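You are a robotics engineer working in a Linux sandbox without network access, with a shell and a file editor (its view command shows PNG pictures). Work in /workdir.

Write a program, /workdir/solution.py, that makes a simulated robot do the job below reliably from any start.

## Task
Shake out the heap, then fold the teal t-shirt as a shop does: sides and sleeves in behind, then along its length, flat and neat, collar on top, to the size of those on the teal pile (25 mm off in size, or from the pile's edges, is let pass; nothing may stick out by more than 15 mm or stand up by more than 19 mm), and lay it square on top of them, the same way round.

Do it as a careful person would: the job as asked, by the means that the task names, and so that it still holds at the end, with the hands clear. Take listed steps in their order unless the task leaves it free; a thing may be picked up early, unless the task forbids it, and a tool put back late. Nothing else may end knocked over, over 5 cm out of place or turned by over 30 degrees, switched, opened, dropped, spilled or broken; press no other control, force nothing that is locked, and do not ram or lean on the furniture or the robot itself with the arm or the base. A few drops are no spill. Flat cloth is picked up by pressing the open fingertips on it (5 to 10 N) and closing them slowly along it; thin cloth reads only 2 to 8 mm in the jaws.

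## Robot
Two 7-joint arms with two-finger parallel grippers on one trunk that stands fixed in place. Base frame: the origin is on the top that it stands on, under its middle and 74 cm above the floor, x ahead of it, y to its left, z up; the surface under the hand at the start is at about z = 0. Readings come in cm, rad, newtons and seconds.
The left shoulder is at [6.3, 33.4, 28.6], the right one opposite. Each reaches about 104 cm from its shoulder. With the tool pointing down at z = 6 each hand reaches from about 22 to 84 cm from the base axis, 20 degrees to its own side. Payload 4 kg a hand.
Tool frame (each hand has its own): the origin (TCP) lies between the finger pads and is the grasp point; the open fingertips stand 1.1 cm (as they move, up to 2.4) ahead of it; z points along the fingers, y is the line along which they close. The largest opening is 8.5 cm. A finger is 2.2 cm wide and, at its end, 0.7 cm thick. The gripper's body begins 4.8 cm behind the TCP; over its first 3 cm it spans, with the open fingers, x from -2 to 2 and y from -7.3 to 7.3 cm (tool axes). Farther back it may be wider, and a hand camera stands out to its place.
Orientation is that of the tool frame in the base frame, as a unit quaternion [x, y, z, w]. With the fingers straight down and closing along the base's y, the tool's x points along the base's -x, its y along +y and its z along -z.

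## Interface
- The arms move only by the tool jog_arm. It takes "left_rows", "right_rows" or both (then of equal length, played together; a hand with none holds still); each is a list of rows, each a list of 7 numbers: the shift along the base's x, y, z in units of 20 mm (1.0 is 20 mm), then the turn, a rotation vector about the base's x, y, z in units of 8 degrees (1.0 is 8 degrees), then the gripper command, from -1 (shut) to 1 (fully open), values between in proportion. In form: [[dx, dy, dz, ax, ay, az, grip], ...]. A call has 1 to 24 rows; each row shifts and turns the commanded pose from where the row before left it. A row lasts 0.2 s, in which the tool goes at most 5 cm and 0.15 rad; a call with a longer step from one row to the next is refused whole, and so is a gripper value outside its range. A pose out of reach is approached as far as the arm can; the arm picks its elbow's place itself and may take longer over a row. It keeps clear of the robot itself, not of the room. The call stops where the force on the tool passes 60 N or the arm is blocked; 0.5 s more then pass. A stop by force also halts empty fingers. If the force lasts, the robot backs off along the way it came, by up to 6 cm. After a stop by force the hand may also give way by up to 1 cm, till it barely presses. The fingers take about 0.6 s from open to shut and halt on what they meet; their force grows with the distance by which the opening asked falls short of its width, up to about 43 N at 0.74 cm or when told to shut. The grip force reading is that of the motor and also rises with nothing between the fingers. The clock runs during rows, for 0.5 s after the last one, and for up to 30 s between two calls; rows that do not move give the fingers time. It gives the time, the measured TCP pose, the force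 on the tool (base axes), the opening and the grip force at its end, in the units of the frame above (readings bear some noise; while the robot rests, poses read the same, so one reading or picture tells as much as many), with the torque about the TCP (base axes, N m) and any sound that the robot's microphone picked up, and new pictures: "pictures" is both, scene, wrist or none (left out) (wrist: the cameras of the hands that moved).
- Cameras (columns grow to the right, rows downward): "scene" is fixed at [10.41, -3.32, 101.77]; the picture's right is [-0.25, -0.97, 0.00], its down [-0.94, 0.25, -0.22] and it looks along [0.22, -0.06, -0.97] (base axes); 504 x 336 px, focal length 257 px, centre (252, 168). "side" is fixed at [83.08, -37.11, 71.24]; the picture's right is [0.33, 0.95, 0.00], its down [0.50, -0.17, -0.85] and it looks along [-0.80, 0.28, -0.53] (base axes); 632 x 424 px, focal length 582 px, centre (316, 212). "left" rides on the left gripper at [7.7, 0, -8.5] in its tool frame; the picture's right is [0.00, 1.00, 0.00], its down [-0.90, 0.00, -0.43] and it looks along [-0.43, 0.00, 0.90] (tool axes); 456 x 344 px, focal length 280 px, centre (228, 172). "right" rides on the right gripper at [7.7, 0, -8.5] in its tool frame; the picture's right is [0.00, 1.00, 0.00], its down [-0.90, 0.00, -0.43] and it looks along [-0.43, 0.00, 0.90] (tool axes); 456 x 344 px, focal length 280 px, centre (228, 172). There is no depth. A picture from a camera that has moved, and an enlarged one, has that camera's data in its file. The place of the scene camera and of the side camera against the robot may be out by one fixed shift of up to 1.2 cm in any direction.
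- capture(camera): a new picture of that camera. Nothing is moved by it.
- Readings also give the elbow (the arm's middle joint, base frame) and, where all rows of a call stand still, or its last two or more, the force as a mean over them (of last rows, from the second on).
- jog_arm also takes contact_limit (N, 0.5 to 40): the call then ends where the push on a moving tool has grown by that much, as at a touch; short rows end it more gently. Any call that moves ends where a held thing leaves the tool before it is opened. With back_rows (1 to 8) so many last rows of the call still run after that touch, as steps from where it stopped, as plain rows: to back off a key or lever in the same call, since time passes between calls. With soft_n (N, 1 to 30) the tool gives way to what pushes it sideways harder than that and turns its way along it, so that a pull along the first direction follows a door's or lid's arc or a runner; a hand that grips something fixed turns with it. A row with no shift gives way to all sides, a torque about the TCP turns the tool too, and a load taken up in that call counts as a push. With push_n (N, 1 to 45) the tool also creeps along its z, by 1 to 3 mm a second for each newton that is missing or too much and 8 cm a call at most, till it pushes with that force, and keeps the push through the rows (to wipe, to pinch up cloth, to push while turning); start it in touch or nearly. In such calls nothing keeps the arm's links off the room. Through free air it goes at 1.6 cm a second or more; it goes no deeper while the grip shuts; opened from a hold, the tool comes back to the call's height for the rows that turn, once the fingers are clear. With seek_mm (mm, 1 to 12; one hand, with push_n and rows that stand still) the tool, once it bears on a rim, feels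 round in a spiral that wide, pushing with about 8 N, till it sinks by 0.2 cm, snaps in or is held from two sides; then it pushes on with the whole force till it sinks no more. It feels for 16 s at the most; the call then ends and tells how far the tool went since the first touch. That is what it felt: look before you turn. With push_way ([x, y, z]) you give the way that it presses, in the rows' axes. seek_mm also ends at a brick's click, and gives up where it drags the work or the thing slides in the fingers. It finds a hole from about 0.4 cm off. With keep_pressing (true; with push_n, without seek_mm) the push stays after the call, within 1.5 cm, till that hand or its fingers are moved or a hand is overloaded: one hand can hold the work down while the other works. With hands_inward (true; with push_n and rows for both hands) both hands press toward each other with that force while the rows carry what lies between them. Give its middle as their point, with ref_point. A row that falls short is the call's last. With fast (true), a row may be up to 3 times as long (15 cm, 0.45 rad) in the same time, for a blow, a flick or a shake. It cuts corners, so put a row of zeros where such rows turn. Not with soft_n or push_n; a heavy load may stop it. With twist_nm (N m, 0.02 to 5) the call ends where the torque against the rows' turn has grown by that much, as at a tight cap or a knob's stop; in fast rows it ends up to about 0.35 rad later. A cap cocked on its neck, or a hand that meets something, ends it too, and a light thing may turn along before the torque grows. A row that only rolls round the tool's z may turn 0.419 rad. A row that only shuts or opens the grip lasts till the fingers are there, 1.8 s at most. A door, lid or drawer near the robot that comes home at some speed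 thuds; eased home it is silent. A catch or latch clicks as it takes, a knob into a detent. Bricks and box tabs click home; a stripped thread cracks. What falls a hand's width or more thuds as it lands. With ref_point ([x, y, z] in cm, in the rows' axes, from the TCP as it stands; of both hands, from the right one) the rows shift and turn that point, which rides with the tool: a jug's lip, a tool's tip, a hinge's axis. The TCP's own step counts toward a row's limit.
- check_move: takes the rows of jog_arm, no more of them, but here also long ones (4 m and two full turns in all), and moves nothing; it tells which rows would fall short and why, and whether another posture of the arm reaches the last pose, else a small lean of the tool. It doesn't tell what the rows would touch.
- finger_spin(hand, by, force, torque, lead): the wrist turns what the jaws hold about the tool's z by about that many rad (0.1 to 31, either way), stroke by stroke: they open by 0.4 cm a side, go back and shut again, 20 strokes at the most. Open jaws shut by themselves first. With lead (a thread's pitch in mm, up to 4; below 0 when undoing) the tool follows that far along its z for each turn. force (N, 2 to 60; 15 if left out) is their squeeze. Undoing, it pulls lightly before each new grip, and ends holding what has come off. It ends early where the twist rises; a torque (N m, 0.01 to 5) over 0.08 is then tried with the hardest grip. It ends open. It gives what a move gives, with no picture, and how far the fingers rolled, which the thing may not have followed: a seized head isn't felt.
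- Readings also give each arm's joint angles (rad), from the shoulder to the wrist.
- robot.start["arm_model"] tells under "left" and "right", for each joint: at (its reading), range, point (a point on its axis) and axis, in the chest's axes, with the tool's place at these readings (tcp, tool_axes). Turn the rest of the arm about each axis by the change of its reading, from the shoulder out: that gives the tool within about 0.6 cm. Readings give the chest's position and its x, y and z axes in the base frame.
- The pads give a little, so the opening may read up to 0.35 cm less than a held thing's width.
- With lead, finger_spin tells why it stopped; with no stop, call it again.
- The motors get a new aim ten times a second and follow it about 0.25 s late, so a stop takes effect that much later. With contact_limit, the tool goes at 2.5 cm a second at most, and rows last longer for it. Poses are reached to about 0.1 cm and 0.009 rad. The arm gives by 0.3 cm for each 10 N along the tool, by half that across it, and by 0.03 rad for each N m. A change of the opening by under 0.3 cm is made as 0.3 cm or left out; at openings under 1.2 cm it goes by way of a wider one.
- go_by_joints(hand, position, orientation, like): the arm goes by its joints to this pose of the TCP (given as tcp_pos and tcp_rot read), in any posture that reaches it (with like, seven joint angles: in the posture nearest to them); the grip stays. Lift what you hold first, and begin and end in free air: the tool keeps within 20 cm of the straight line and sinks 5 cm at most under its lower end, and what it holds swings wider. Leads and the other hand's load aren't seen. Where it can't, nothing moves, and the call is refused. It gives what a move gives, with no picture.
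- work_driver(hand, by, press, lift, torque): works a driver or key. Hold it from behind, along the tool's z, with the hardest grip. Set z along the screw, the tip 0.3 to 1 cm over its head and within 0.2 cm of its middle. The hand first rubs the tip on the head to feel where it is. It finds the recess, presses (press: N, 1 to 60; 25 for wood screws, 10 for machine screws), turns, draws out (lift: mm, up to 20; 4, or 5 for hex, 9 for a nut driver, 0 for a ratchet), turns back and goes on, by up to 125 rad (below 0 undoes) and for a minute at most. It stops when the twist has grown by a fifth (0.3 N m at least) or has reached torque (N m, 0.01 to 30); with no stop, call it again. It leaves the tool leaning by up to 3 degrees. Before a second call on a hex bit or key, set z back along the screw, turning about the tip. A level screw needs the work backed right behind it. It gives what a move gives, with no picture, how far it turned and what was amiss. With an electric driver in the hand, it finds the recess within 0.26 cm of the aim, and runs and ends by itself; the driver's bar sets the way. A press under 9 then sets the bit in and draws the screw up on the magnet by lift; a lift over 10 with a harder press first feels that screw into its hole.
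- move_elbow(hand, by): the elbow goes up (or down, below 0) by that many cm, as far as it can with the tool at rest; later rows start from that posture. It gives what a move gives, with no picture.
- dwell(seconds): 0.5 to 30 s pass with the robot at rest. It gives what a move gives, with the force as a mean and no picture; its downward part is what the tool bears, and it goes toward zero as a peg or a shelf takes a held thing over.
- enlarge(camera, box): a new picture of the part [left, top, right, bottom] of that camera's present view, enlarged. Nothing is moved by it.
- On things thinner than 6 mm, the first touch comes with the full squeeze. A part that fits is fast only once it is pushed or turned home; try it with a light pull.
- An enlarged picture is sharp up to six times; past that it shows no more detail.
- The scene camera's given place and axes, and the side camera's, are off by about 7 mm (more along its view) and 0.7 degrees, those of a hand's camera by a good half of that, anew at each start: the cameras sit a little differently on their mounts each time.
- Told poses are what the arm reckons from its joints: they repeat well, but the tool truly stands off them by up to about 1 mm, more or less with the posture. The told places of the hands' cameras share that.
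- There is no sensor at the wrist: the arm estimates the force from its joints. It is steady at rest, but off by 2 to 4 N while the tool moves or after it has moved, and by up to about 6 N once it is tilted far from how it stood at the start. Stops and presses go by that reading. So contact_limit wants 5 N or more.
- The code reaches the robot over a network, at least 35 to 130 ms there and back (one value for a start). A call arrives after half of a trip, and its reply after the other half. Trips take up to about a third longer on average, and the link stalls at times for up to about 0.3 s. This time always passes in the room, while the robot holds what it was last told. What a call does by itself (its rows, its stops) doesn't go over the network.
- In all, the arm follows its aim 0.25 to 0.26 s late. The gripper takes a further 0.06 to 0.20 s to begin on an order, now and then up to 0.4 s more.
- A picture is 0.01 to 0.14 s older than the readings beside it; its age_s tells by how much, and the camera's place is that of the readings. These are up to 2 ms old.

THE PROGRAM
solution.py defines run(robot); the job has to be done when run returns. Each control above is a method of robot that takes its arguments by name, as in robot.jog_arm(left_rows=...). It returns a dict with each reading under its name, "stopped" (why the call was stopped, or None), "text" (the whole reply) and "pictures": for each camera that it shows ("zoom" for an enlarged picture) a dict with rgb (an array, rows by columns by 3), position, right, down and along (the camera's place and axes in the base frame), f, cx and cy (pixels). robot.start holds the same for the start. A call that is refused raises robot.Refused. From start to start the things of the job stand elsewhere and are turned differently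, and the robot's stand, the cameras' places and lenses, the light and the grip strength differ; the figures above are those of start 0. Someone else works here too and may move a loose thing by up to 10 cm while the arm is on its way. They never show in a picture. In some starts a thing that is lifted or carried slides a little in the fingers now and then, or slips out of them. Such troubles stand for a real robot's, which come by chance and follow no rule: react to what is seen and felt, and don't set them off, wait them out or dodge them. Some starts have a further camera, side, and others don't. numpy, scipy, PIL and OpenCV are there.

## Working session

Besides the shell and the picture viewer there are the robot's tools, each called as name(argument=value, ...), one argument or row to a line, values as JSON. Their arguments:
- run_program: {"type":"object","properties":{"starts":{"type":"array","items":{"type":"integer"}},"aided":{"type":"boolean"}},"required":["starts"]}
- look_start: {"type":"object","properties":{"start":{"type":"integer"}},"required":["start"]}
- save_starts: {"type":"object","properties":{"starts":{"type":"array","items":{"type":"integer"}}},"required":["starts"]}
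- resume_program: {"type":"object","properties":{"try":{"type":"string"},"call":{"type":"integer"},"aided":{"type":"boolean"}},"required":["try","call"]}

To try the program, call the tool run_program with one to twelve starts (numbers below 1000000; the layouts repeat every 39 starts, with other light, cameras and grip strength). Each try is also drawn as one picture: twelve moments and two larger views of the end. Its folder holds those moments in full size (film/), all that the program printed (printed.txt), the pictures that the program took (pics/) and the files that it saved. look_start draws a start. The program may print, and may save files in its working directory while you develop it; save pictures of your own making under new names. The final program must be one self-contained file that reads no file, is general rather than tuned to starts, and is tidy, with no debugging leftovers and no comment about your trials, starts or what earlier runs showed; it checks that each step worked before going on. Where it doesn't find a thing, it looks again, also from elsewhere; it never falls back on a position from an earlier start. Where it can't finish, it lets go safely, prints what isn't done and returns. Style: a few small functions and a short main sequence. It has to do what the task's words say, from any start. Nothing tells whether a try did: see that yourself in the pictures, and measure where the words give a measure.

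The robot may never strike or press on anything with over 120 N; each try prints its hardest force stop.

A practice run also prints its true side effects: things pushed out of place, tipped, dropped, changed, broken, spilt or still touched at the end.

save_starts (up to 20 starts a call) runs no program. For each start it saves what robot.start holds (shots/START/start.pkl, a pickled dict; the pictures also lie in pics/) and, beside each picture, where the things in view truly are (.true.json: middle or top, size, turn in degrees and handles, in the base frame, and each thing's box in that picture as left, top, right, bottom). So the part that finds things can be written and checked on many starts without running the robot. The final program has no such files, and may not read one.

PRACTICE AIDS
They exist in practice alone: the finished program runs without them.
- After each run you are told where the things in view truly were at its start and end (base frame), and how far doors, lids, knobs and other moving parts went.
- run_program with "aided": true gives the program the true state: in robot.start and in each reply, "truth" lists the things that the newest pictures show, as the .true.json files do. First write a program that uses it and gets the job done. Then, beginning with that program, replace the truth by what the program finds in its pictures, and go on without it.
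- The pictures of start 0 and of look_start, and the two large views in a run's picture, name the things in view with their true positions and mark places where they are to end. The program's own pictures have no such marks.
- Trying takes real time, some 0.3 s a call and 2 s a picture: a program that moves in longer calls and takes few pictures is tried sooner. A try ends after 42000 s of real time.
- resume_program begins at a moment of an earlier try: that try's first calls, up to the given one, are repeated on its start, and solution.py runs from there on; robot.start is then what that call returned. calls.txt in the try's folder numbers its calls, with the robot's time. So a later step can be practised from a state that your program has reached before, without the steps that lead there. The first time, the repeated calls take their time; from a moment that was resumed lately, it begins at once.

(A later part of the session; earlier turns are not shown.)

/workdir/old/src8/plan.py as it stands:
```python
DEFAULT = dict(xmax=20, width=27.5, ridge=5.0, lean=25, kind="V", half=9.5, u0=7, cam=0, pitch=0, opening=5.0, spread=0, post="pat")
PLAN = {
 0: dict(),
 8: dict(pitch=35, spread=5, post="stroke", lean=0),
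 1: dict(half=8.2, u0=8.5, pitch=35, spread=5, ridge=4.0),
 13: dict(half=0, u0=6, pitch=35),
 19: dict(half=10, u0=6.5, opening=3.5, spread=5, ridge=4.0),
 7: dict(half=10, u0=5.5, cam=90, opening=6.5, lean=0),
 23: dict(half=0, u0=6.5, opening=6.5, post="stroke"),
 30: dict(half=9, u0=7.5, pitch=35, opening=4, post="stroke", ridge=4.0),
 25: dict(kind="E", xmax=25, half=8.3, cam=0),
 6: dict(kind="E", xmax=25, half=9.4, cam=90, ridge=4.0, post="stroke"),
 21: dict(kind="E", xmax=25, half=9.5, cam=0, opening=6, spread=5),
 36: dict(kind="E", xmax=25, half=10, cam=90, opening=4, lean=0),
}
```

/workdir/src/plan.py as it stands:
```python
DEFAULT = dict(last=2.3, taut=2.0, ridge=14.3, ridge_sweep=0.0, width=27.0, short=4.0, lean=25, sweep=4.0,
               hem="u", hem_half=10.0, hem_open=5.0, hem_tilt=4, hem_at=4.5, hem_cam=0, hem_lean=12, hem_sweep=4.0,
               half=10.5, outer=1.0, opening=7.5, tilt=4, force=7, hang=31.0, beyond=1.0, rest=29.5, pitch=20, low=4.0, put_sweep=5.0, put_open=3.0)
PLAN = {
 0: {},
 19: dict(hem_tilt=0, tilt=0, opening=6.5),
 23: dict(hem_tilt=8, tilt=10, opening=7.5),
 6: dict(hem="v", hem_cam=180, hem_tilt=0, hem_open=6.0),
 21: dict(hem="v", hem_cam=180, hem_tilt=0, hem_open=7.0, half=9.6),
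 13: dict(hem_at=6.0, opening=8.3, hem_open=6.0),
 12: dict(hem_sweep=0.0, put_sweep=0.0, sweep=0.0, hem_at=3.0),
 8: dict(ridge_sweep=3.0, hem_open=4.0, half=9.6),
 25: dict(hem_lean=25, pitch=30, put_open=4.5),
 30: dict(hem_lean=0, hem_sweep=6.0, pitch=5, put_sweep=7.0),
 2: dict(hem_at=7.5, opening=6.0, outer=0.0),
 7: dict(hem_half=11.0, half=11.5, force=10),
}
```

```bash
cd /workdir; cat runs/014_start0/log.txt | cut -c1-260; python tools/rp.py view/a.png 4 1.0 raw 014 all 'draw_over_edge-overview'
```

```text
start 0 {'last': 2.3, 'taut': 2.0, 'ridge': 14.3, 'ridge_sweep': 0.0, 'width': 27.0, 'short': 4.0, 'lean': 25, 'sweep': 4.0, 'hem': 'u', 'hem_half': 10.0, 'hem_open': 5.0, 'hem_tilt': 4, 'hem_at': 4.5, 'hem_cam': 0, 'hem_lean': 12, 'hem_sweep': 4.0, 'half': 10
1 go t=9.2 real=8 | [45.85, 3.22, 38.56] F[0.1, 0.0, 0.1] w8.52/0.0 | [45.02, -50.05, 44.96] F[-0.6, 0.4, -0.6] w8.52/0.0 
2 go t=17.4 real=15 | [44.01, 11.98, 48.01] F[-1.0, -0.6, 0.9] w8.52/0.0 | [45.01, -50.04, 44.96] F[-0.6, 0.5, -0.6] w8.52/0.1 
3 find_pile/look/move t=19.0 real=16 | [34.32, 26.05, 59.1] F[0.5, 0.2, 2.1] w8.52/0.2 | [45.02, -50.02, 45.01] F[0.4, 0.1, -0.1] w8.52/0.0 
4 PIC find_pile-look_left [[27.6, -12.3, 0.4], [16.8, -13.4, 0.2], [28.1, -0.2, 1.2], [24.0, -18.6, 0.1]] neck [7.7, -6.9, 0.4] open 0.12 top 14.5 box [[26.0, -20.1, 0.3], [26.8, 2.0, 0.7], [11.3, -0.4, 0.2], [10.8, -18.2, 6.2]]
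5 find_pile/feel_height/move t=22.0 real=20 | [36.74, 24.73, 13.96] F[-0.3, 0.7, 0.4] w0.0/33.9 | [45.0, -50.02, 45.02] F[0.3, 0.1, -0.1] w8.52/0.0 
6 find_pile/feel_height t=26.1 real=26 | [36.67, 24.67, 6.15] F[-0.7, 1.4, 0.2] w0.0/32.6 | [45.01, -50.02, 45.01] F[0.3, 0.1, 0.2] w8.52/0.0 STOP stopped in row 18 (left hand): the force on the tool changed by as much as was asked; the commanded pose now lies
7 find_pile/feel_height/move t=27.5 real=29 | [36.65, 24.76, 20.02] F[-0.2, 1.1, -0.4] w0.0/33.3 | [45.02, -50.02, 45.0] F[0.3, 0.1, 0.2] w8.52/0.0 
8 find_pile/look/move t=29.4 real=30 | [33.77, 24.77, 47.63] F[-0.7, 0.4, -0.1] w8.48/0.1 | [45.02, -50.02, 45.01] F[0.3, 0.1, 0.2] w8.52/0.0 
9 PIC find_pile-look_left [[27.6, -12.3, 0.4], [16.8, -13.4, 0.2], [28.1, -0.2, 1.2], [24.0, -18.6, 0.1]] neck [7.7, -6.9, 0.4] open 0.12 top 14.5 box [[26.0, -20.1, 0.3], [26.8, 2.0, 0.7], [11.3, -0.4, 0.2], [10.8, -18.2, 6.2]]
## pile pile={middle=[36.6, 24.6, 0.0] heading=0.0 length=35.4 width=28.2 top=3.75 far=57.0 hem_y=1.6}
## true [([36.9, 24.4, 2.9], 90.0)]
10 lift_heap/overview/move t=31.8 real=34 | [42.06, 30.63, 37.89] F[-0.2, -0.3, 0.7] w8.48/0.1 | [44.02, -31.45, 38.04] F[0.4, -0.1, -0.8] w0.0/34.7 
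11 lift_heap/overview/look/move t=34.3 real=37 | [42.06, 30.63, 37.9] F[-0.2, -0.3, 0.7] w8.48/0.1 | [35.42, -31.33, 62.04] F[0.4, 1.4, -1.5] w0.0/34.7 
12 PIC lift_heap-overview_right [[27.6, -12.3, 0.4], [16.8, -13.4, 0.2], [28.1, -0.2, 1.2], [24.0, -18.6, 0.1]] neck [7.7, -6.9, 0.4] open 0.12 top 14.5 box [[26.0, -20.1, 0.3], [26.8, 2.0, 0.7], [11.3, -0.4, 0.2], [10.8, -18.2, 6.2]]
13 lift_heap/overview/go t=36.9 real=40 | [42.06, 30.63, 37.89] F[-0.1, -0.3, 0.6] w8.48/0.1 | [46.02, -40.0, 36.02] F[-0.8, 1.0, -0.3] w0.0/34.5 
14 lift_heap/go t=40.5 real=44 | [57.99, 40.06, 26.97] F[1.7, -1.7, 0.1] w8.48/0.1 | [46.03, -39.99, 36.04] F[-0.8, 1.0, -0.4] w0.0/34.8 
15 lift_heap/find_tip/look/move t=43.3 real=47 | [57.98, 40.02, 26.99] F[1.7, -1.7, 0.1] w8.48/0.1 | [27.88, -11.99, 45.48] F[0.5, 0.7, -1.8] w8.48/0.0 
16 PIC lift_heap-find_tip_right [[27.6, -12.3, 0.4], [16.8, -13.4, 0.2], [28.1, -0.2, 1.2], [24.0, -18.6, 0.1]] neck [7.7, -6.9, 0.4] open 0.12 top 14.5 box [[26.0, -20.1, 0.3], [26.8, 2.0, 0.7], [11.3, -0.4, 0.2], [10.8, -18.2, 6.2]]
17 lift_heap/pinch/move t=46.5 real=50 | [57.99, 40.02, 26.96] F[1.7, -1.9, 0.5] w8.48/0.1 | [24.05, -1.5, 9.95] F[1.1, 1.3, 0.0] w5.0/0.1 
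18 lift_heap/pinch/move t=47.8 real=73 | [57.98, 40.02, 26.97] F[1.7, -1.8, 0.4] w8.48/0.1 | [24.18, -1.75, 2.81] F[-1.1, -1.2, 0.0] w5.0/0.1 
19 lift_heap/pinch t=56.1 real=486 | [57.98, 40.02, 26.97] F[1.7, -1.9, 0.4] w8.48/0.1 | [24.15, -1.6, 2.95] F[-1.4, 2.1, 7.1] w0.72/22.4 
20 lift_heap/move t=61.5 real=714 | [57.98, 40.02, 26.96] F[1.7, -1.9, 0.5] w8.48/0.0 | [45.01, -8.15, 94.87] F[-0.1, 0.0, -5.0] w0.68/20.4 
21 lift_heap/move t=62.4 real=747 | [57.98, 40.02, 26.97] F[1.7, -1.9, 0.5] w8.48/0.0 | [45.01, -8.08, 98.82] F[0.4, -0.7, -5.5] w0.68/20.5 
22 lift_heap/shake t=64.5 real=811 | [57.99, 40.02, 26.98] F[1.7, -1.9, 0.4] w8.48/0.0 | [45.08, -8.12, 98.74] F[-0.7, -0.9, -5.0] w0.68/20.3 
23 catch_lowest/move t=66.9 real=896 | [59.02, 16.13, 27.02] F[1.4, -0.8, 0.7] w8.48/0.0 | [45.06, -8.11, 98.74] F[-1.3, -1.0, -5.5] w0.68/20.4 
24 PIC catch_lowest_left [[41.4, -5.3, 27.5], [52.0, -9.1, 49.9], [46.5, -9.0, 101.2], [53.6, -8.2, 35.3]] neck [42.3, -13.3, 70.2] open 0.06 top 102.6 box [[41.3, -15.5, 62.8], [54.9, -7.7, 37.0], [48.4, 2.8, 38.8], [38.2, -9.5, 46.1]]
25 catch_lowest/move t=70.7 real=1021 | [40.62, 11.78, 29.59] F[2.2, -1.8, 0.7] w8.48/0.0 | [45.06, -8.12, 98.74] F[-1.4, -1.0, -5.5] w0.68/21.0 
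26 PIC catch_lowest_left [[41.3, -5.2, 27.5], [52.0, -9.1, 49.9], [46.5, -9.0, 101.2], [53.6, -8.1, 35.3]] neck [42.3, -13.3, 70.2] open 0.06 top 102.6 box [[41.3, -15.5, 62.8], [54.9, -7.7, 37.0], [48.4, 2.8, 38.8], [38.2, -9.5, 46.1]]
## tip first=[41.3, -5.1, 27.9] tip=[41.2, -5.2, 27.8]
27 catch_lowest/move t=72.7 real=1081 | [41.23, -5.7, 29.77] F[0.8, -3.5, -0.7] w8.48/0.1 | [45.07, -8.11, 98.73] F[-1.3, -1.0, -5.6] w0.68/20.4 
28 catch_lowest/set_grip t=78.9 real=1260 | [41.34, -5.71, 29.84] F[1.9, -3.7, -0.2] w0.48/7.6 | [45.06, -8.12, 98.73] F[-1.4, -1.0, -5.5] w0.68/20.5 
## caught length=71.14
29 lay_diagonal/move t=83.1 real=1402 | [26.95, 0.63, 53.95] F[0.7, -0.8, -0.5] w0.48/7.4 | [26.85, -63.64, 54.06] F[-0.7, 1.5, -0.6] w0.64/18.9 
30 lay_diagonal/shake t=84.7 real=1450 | [26.99, 0.67, 53.95] F[0.4, -1.2, 0.2] w0.48/7.6 | [27.05, -63.57, 54.0] F[0.8, 0.8, -1.2] w0.64/18.8 
31 lay_diagonal/move t=88.4 real=1570 | [51.95, 0.59, 13.12] F[-1.2, -0.6, -0.6] w0.48/7.0 | [51.94, -63.57, 13.05] F[-0.3, 0.7, -0.3] w0.64/19.1 
32 lay_diagonal/set_grip t=90.1 real=1619 | [51.95, 0.6, 13.11] F[-1.3, -0.6, -0.5] w0.48/6.9 | [51.94, -63.56, 13.04] F[-0.3, 0.5, 0.0] w5.08/0.1 
33 lay_diagonal/move t=92.4 real=1680 | [51.95, 0.6, 13.12] F[-1.3, -0.5, -0.5] w0.48/7.8 | [46.05, -57.63, 29.96] F[1.1, -0.9, -1.2] w8.48/0.1 
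34 lay_diagonal/look/move t=94.3 real=1721 | [51.94, 0.59, 13.1] F[-1.3, -0.4, -0.7] w0.48/7.5 | [29.22, -40.92, 41.65] F[1.2, 0.5, -1.8] w8.48/0.0 
35 PIC lay_diagonal-look_right [[52.8, 2.5, 13.1], [29.3, -29.5, 0.6], [58.5, -68.5, 0.5], [25.5, -22.0, 0.1]] neck [34.3, -56.4, 0.2] open 0.43 top 14.1 box [[38.8, -63.1, 0.2], [58.5, -68.5, 0.5], [52.2, 3.1, 12.0], [22.6, -18.7, 1.1]]
## diagonal neck=[33.0, -56.9, 0.0] heading=39.46 score=0.77
36 take_near_side/pinch/move t=97.5 real=1794 | [51.94, 0.58, 13.1] F[-1.4, -0.5, -1.0] w0.48/7.2 | [24.76, -36.49, 9.97] F[-1.2, -0.2, -0.9] w5.0/0.0 
37 take_near_side/pinch/move t=98.8 real=1825 | [51.95, 0.59, 13.12] F[-1.4, -0.4, -0.9] w0.48/7.7 | [24.74, -36.43, 2.87] F[1.1, 0.4, 0.1] w5.0/0.1 
38 take_near_side/pinch t=107.1 real=2041 | [51.94, 0.59, 13.11] F[-1.3, -0.5, -0.9] w0.48/7.7 | [24.82, -36.48, 2.81] F[2.0, -0.6, 6.8] w0.32/5.8 
39 take_near_side/move t=110.8 real=2118 | [43.94, 0.57, 60.51] F[0.5, -0.4, -1.2] w0.48/7.8 | [43.86, -53.34, 58.82] F[0.0, 1.4, -1.1] w0.32/4.9 
40 take_near_side/stretch t=114.9 real=2192 | [43.94, 0.27, 60.46] F[0.1, -3.0, -0.7] w0.52/8.1 | [43.97, -61.14, 58.87] F[-0.1, 5.0, -0.9] w0.32/5.5 STOP stopped in row 9 (right hand): the force on the tool changed by as much as was asked; the commanded pose 
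41 draw_over_edge/move t=115.8 real=2207 | [46.05, 0.76, 59.53] F[1.3, -2.1, -0.5] w0.52/7.6 | [46.01, -60.14, 58.03] F[-0.4, 2.9, -0.2] w0.32/5.4 
42 draw_over_edge/shake t=117.7 real=2242 | [46.04, 0.71, 59.5] F[-1.0, -4.8, -1.4] w0.52/8.3 | [46.02, -60.2, 57.92] F[-1.1, 4.0, -1.3] w0.32/4.8 
43 draw_over_edge/move t=123.1 real=2339 | [17.99, 0.67, 8.56] F[-1.9, -3.5, -1.2] w0.48/6.8 | [17.85, -60.1, 6.98] F[1.3, 2.4, 0.1] w0.32/4.6 
44 draw_over_edge/move t=124.1 real=2354 | [14.98, 0.62, 5.03] F[-0.1, -1.8, -0.1] w0.48/7.7 | [14.9, -60.1, 3.55] F[1.8, 2.1, 1.0] w0.32/5.0 
45 draw_over_edge/release/set_grip t=126.6 real=2381 | [14.96, 0.67, 4.91] F[-0.6, -0.2, -0.3] w3.48/0.0 | [14.97, -60.23, 3.6] F[0.6, 0.1, 0.0] w3.52/0.0 
46 draw_over_edge/release/move t=129.7 real=2385 | [21.36, 0.69, 20.92] F[-0.3, -0.7, -1.4] w3.48/0.0 | [21.24, -60.25, 19.41] F[0.7, -0.5, -0.4] w3.52/0.0 
47 draw_over_edge/overview/move t=133.4 real=2389 | [41.95, 30.53, 38.03] F[-0.7, 1.1, -0.2] w8.52/0.0 | [44.07, -31.38, 38.1] F[1.8, 1.7, -1.0] w0.0/31.6 
48 draw_over_edge/overview/look/move t=135.2 real=2391 | [41.95, 30.53, 38.02] F[-0.9, 1.0, -0.2] w8.52/0.1 | [35.35, -31.38, 62.12] F[-0.2, 0.6, -0.1] w0.0/31.1 
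49 PIC draw_over_edge-overview_right [[13.9, 1.5, 0.8], [44.1, -26.3, 2.3], [62.3, -45.6, -9.7], [24.1, -49.7, 0.1]] neck [35.7, -62.9, 0.2] open 0.67 top 3.6 box [[15.0, -59.1, 1.4], [57.6, -56.5, 0.1], [53.3, -13.8, 0.5], [13.0, 0.9, 0.2]]
50 draw_over_edge/overview/go t=137.9 real=2394 | [41.96, 30.54, 38.02] F[-0.9, 1.0, -0.3] w8.52/0.0 | [45.99, -39.94, 36.06] F[-0.2, 0.0, -0.5] w0.0/31.7 
## collar neck=[35.1, -62.3, 0.0] heading=93.62 score=0.89 yellow=0.0
## line side=[53.3, -18.1, 0.0] shoulder=[54.8, -54.7, 0.0] hem=[50.2, -15.6, 0.0] length=39.37
TROUBLE the shirt does not lie flat
51 PIC trouble_scene [[13.9, 1.5, 0.8], [44.1, -26.3, 2.3], [62.3, -45.6, -9.7], [24.1, -49.7, 0.1]] neck [35.7, -62.9, 0.2] open 0.67 top 3.6 box [[15.0, -59.1, 1.4], [57.6, -56.5, 0.1], [53.3, -13.8, 0.5], [13.0, 0.9, 0.2]]
52 PIC trouble_side [[13.9, 1.5, 0.8], [44.1, -26.3, 2.3], [62.3, -45.6, -9.7], [24.1, -49.7, 0.1]] neck [35.7, -62.9, 0.2] open 0.67 top 3.6 box [[15.0, -59.1, 1.4], [57.6, -56.5, 0.1], [53.3, -13.8, 0.5], [13.0, 0.9, 0.2]]
```

View /workdir/view/a.png

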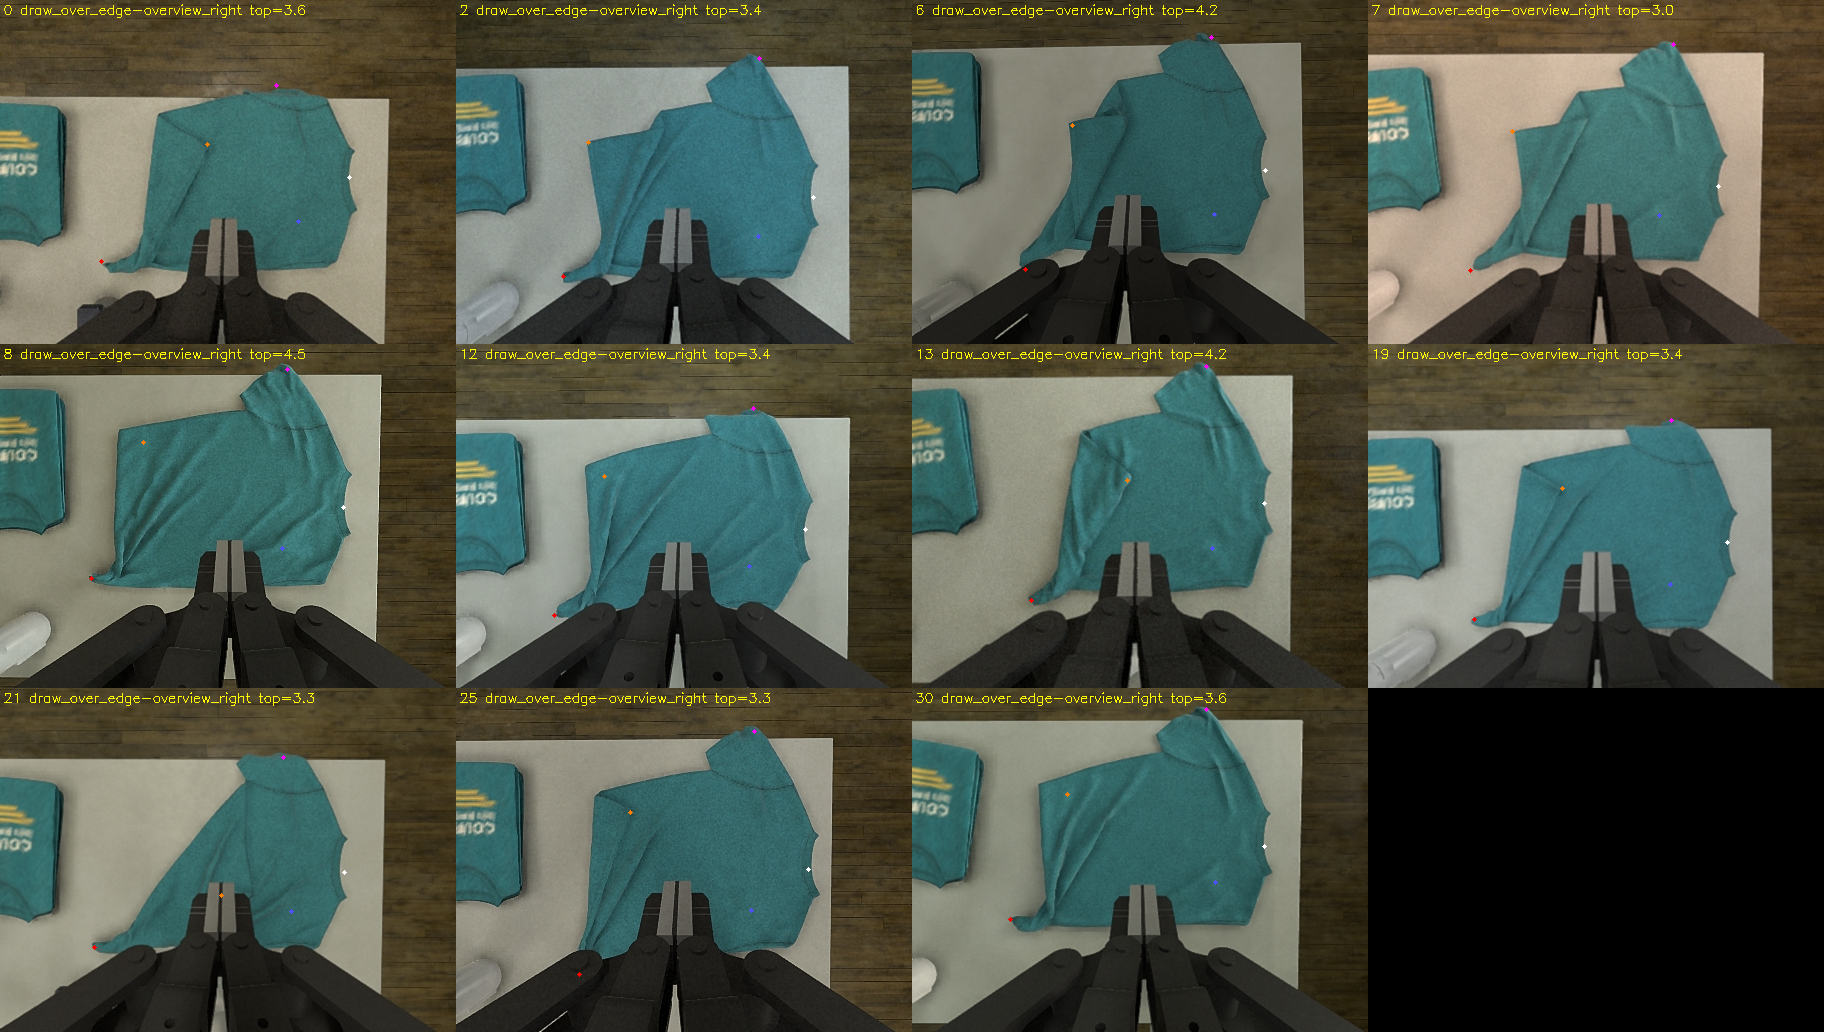

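```bash
cd /workdir; ls old/src12; sed -n '/def level_hand/,/def fold_far_side/p' old/src12/main.py | head -130; sed -n '/def do_job/,$p' old/src12/main.py; cat old/src12/plan.py; grep -E "PIC" runs/012_start0/log.txt | cut -d' ' -f1-3
```

```text
arms.py
base.py
core.py
dev.py
e1.py
e2.py
e3.py
e4.py
ident.py
main.py
plan.py
plan_kin.py
st.py
def do_job(robot):
    arms = Arms(robot)
    arms.go("right", [45, -50, 45], 0)
    arms.go("left", [44, 12, 48], -20)
    pile = find_pile(arms)
    note("pile", pile=pile)
    lift_heap(arms, pile)
    length = catch_lowest(arms)
    note("caught", length=length)
    plan = lay_diagonal(arms, pile, length)
    plan = spread(arms, pile, plan)
    plan = fold_sides(arms, pile, plan)
    lay_on_pile(arms, pile, *take_shoulders(arms, plan))
    inspect(arms, pile, "end")
    pat_down(arms, pile, V.gap)
    inspect(arms, pile, "post")
DEFAULT = dict(xmax=22, width=27.5, ridge=5.0, lean=25, taut=2.0, half=7.0, u0=8.5, cams=(0, 0), seq=0, pinch_splay=(0, 0), splay=(15, 15), opening=5.0,
               slack=0, gather=0, hem=-2, low=3.6, release="spread", press=1.0, gap=1.1)
A = dict(cams=(0, 180), seq=1)
B = dict(cams=(90, 90), pinch_splay=(14, 22), splay=(16, 22), gather=1.5)
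C = dict(cams=(45, 135), seq=1, gather=1, half=7.5, u0=8)
PLAN = {
 30: dict(A),
 2: dict(A, opening=3.5, release="plain"),
 8: dict(A, half=6, u0=9.5, opening=4, splay=(20, 20)),
 13: dict(A, half=7.5, u0=7.5, opening=4, slack=0.7),
 7: dict(B),
 3: dict(B, opening=3.5, gather=1, release="sweep"),
 25: dict(B, half=6, u0=9, opening=4, gather=1),
 1: dict(B, half=8.5, u0=7.5, opening=4, gather=1, release="plain"),
 0: dict(C),
 21: dict(C, opening=4, release="plain"),
 19: dict(C, cams=(135, 45), opening=4.5),
 23: dict(A, half=8.5, u0=7.5, opening=3.5),
}
4 PIC find_pile-look_left
9 PIC find_pile-look_left
12 PIC lift_heap-overview_right
16 PIC lift_heap-find_tip_left
25 PIC catch_lowest_right
27 PIC catch_lowest_right
36 PIC lay_diagonal-look_left
52 PIC spread-overview_right
62 PIC dragged_scene
63 PIC dragged_side
65 PIC folded_scene
66 PIC folded_side
72 PIC fold_sides-overview_right
84 PIC up_scene
85 PIC up_side
87 PIC over_side
89 PIC hem_side
91 PIC put_side
94 PIC spread_side
99 PIC end0_left
101 PIC end1_left
102 PIC end_side
105 PIC endlow_right
114 PIC post0_left
116 PIC post1_left
117 PIC post_side
120 PIC postlow_right
```

```bash
cd /workdir; sed -n '/shaking out/,/def fold_sides/p' old/src12/main.py | head -130;  python tools/rp.py view/a.png 4 1.0 raw 012 all 'spread-overview'; python tools/rp.py view/b.png 4 1.0 raw 014 all 'lay_diagonal-look'
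```

```text
(no output)
```

View /workdir/view/a.png

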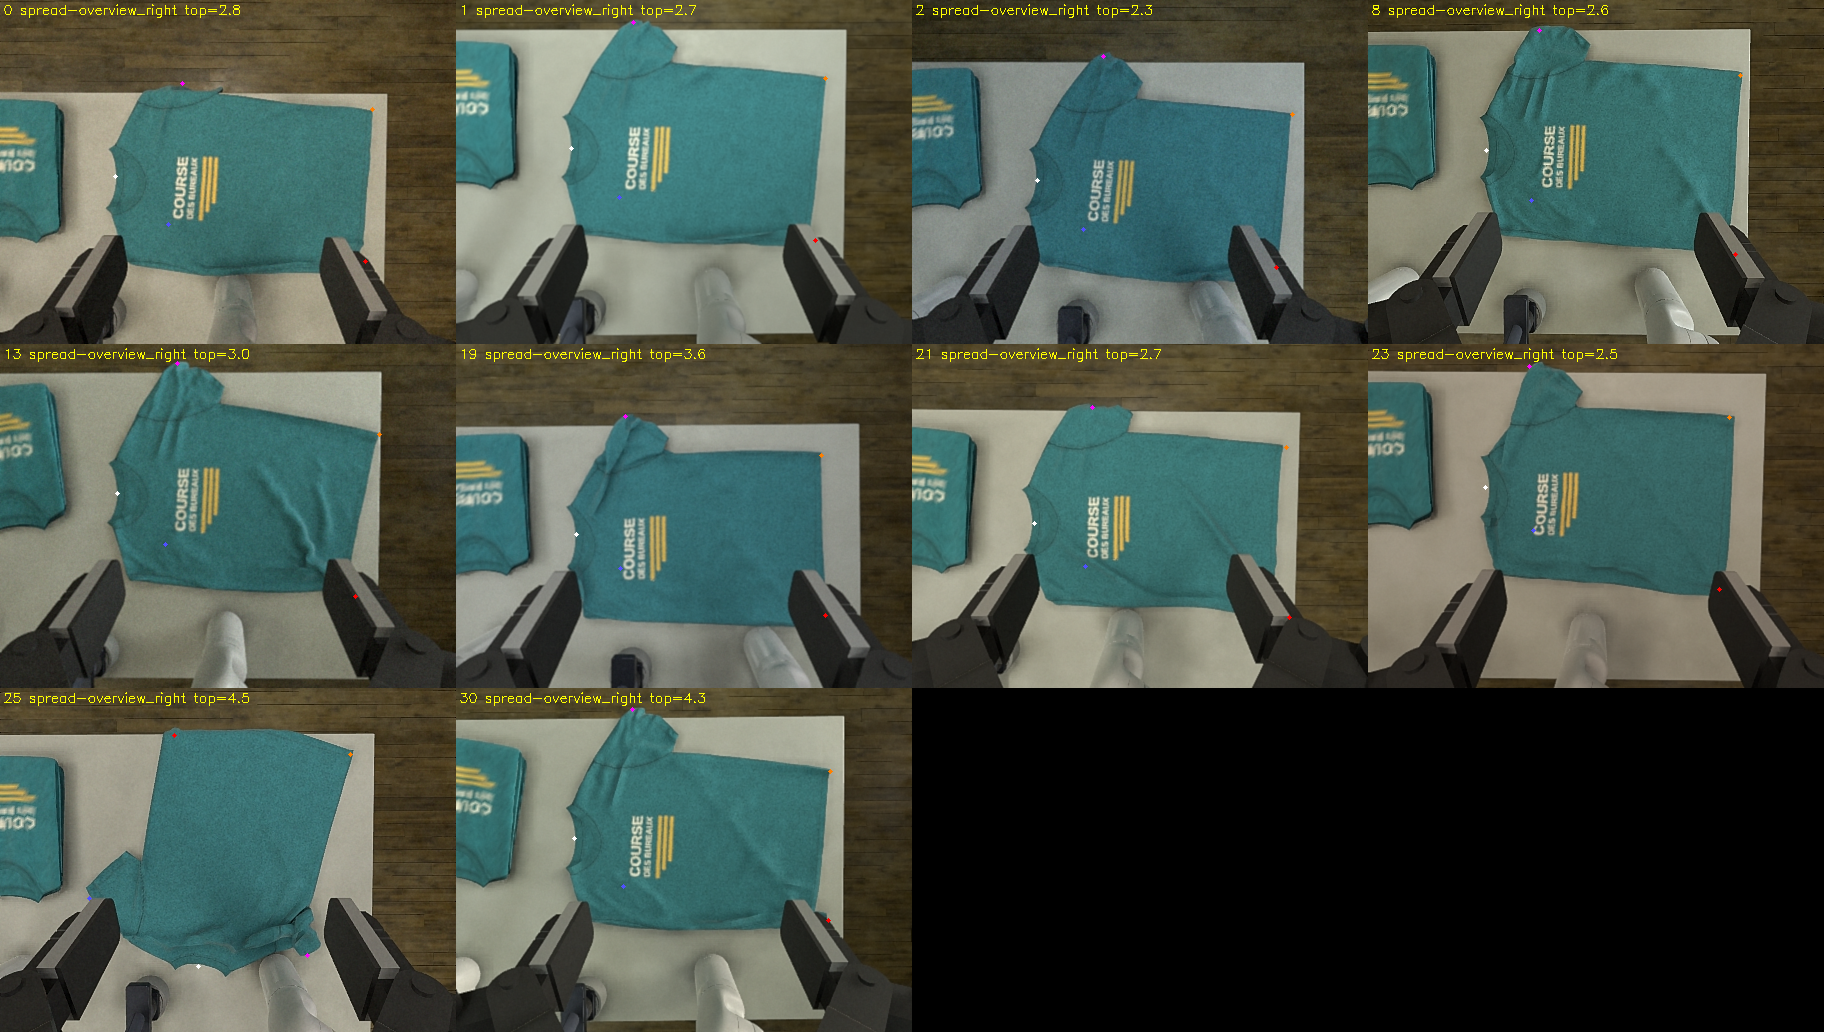

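```bash
cd /workdir; grep -n "^def " old/src12/*.py | grep -v "e[1-4].py" | head -70; python tools/rp.py view/c.png 4 1.0 raw 012 0,13,19,21 'lay_diagonal-look'; python tools/rp.py view/b.png 4 1.0 raw 014 0,13,19,21 'lay_diagonal-look'; python tools/rp.py view/d.png 4 1.0 raw 012 0,13,19,21 'catch_lowest'; python tools/rp.py view/e.png 4 1.0 raw 014 0,13,19,21 'catch_lowest'; python -c "
import cv2,numpy as np
ims=[cv2.imread(f'view/{x}.png') for x in 'cbde']
cv2.imwrite('view/a.png',np.vstack(ims))"
```

```text
old/src12/arms.py:5:def grip_for(opening):
old/src12/arms.py:9:def tip_ahead(opening):
old/src12/base.py:9:def unit(v):
old/src12/base.py:13:def tool(z, y):
old/src12/base.py:17:def toolx(z, x):
old/src12/base.py:20:def hd(deg):
old/src12/base.py:23:def down(cam=0.0):
old/src12/base.py:27:def rz(a): return np.array([[np.cos(a), -np.sin(a), 0], [np.sin(a), np.cos(a), 0], [0, 0, 1]])
old/src12/base.py:28:def ry(a): return np.array([[np.cos(a), 0, np.sin(a)], [0, 1, 0], [-np.sin(a), 0, np.cos(a)]])
old/src12/base.py:30:def posture(h, p, R):
old/src12/base.py:43:def margin(h, p, R):
old/src12/base.py:47:def aim(h, p, cam, want=0):
old/src12/base.py:57:def gw(w): return float(np.clip(w / 4.25 - 1, -1, 1))
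old/src12/base.py:59:def L(*a):
old/src12/base.py:122:def look(h, eye, at, up=(0, 0, 1)):
old/src12/core.py:30:def unit(v):
old/src12/core.py:34:def way(heading):
old/src12/core.py:38:def bearing(v):
old/src12/core.py:42:def at_height(p, z=0.0):
old/src12/core.py:46:def tool(fingers, camera):
old/src12/core.py:53:def posture(hand, p, rot):
old/src12/core.py:67:def aim(hand, p, rot, lean=0, level=False):
old/src12/core.py:87:def view_pose(eye, target, top=(1.0, 0.0, 0.0)):
old/src12/core.py:94:def meeting_point(lines):
old/src12/core.py:102:def colours(pic):
old/src12/core.py:111:def rays(pic, cols, rows):
old/src12/core.py:116:def largest(mask):
old/src12/core.py:195:def lowest_ray(pic, holder):
old/src12/core.py:209:def box_round(plan):
old/src12/core.py:218:def table_end(plan, axis, span):
old/src12/dev.py:6:def L(*a):
old/src12/dev.py:8:def fmt(x):
old/src12/dev.py:12:def note(tag, **k):
old/src12/dev.py:41:def peek(tag, cams=("scene", "side")):
old/src12/dev.py:47:def inspect(arms, pile, tag):
old/src12/dev.py:56:def run(robot):
old/src12/ident.py:2:def ident(robot):
old/src12/main.py:5:def find_pile(arms):
old/src12/main.py:23:def see_shirt(pic, pile, z=0.5):
old/src12/main.py:30:def overview(arms, pile):
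old/src12/main.py:38:def find_tip(arms, pile, hand, middle):
old/src12/main.py:49:def facing(hand, p, heading):
old/src12/main.py:57:def lift_heap(arms, pile):
old/src12/main.py:77:def catch_lowest(arms):
old/src12/main.py:93:def lay_diagonal(arms, pile, length):
old/src12/main.py:108:def along_y(left, right, rise=0.0):
old/src12/main.py:116:def spread(arms, pile, plan):
old/src12/main.py:131:def fold_sides(arms, pile, plan):
old/src12/main.py:159:def abreast(middle, z, heading, half, splay=(0, 0), lean=0):
old/src12/main.py:169:def take_shoulders(arms, plan):
old/src12/main.py:189:def lay_on_pile(arms, pile, at, heading):
old/src12/main.py:212:def let_go(arms, pile):
old/src12/main.py:232:def pat_down(arms, pile, gap=1.3):
old/src12/main.py:247:def do_job(robot):
old/src12/plan_kin.py:7:def test_job(robot):
old/src12/plan_kin.py:21:def ident(robot): return 7
old/src12/plan_kin.py:23:def test_job(robot):
```

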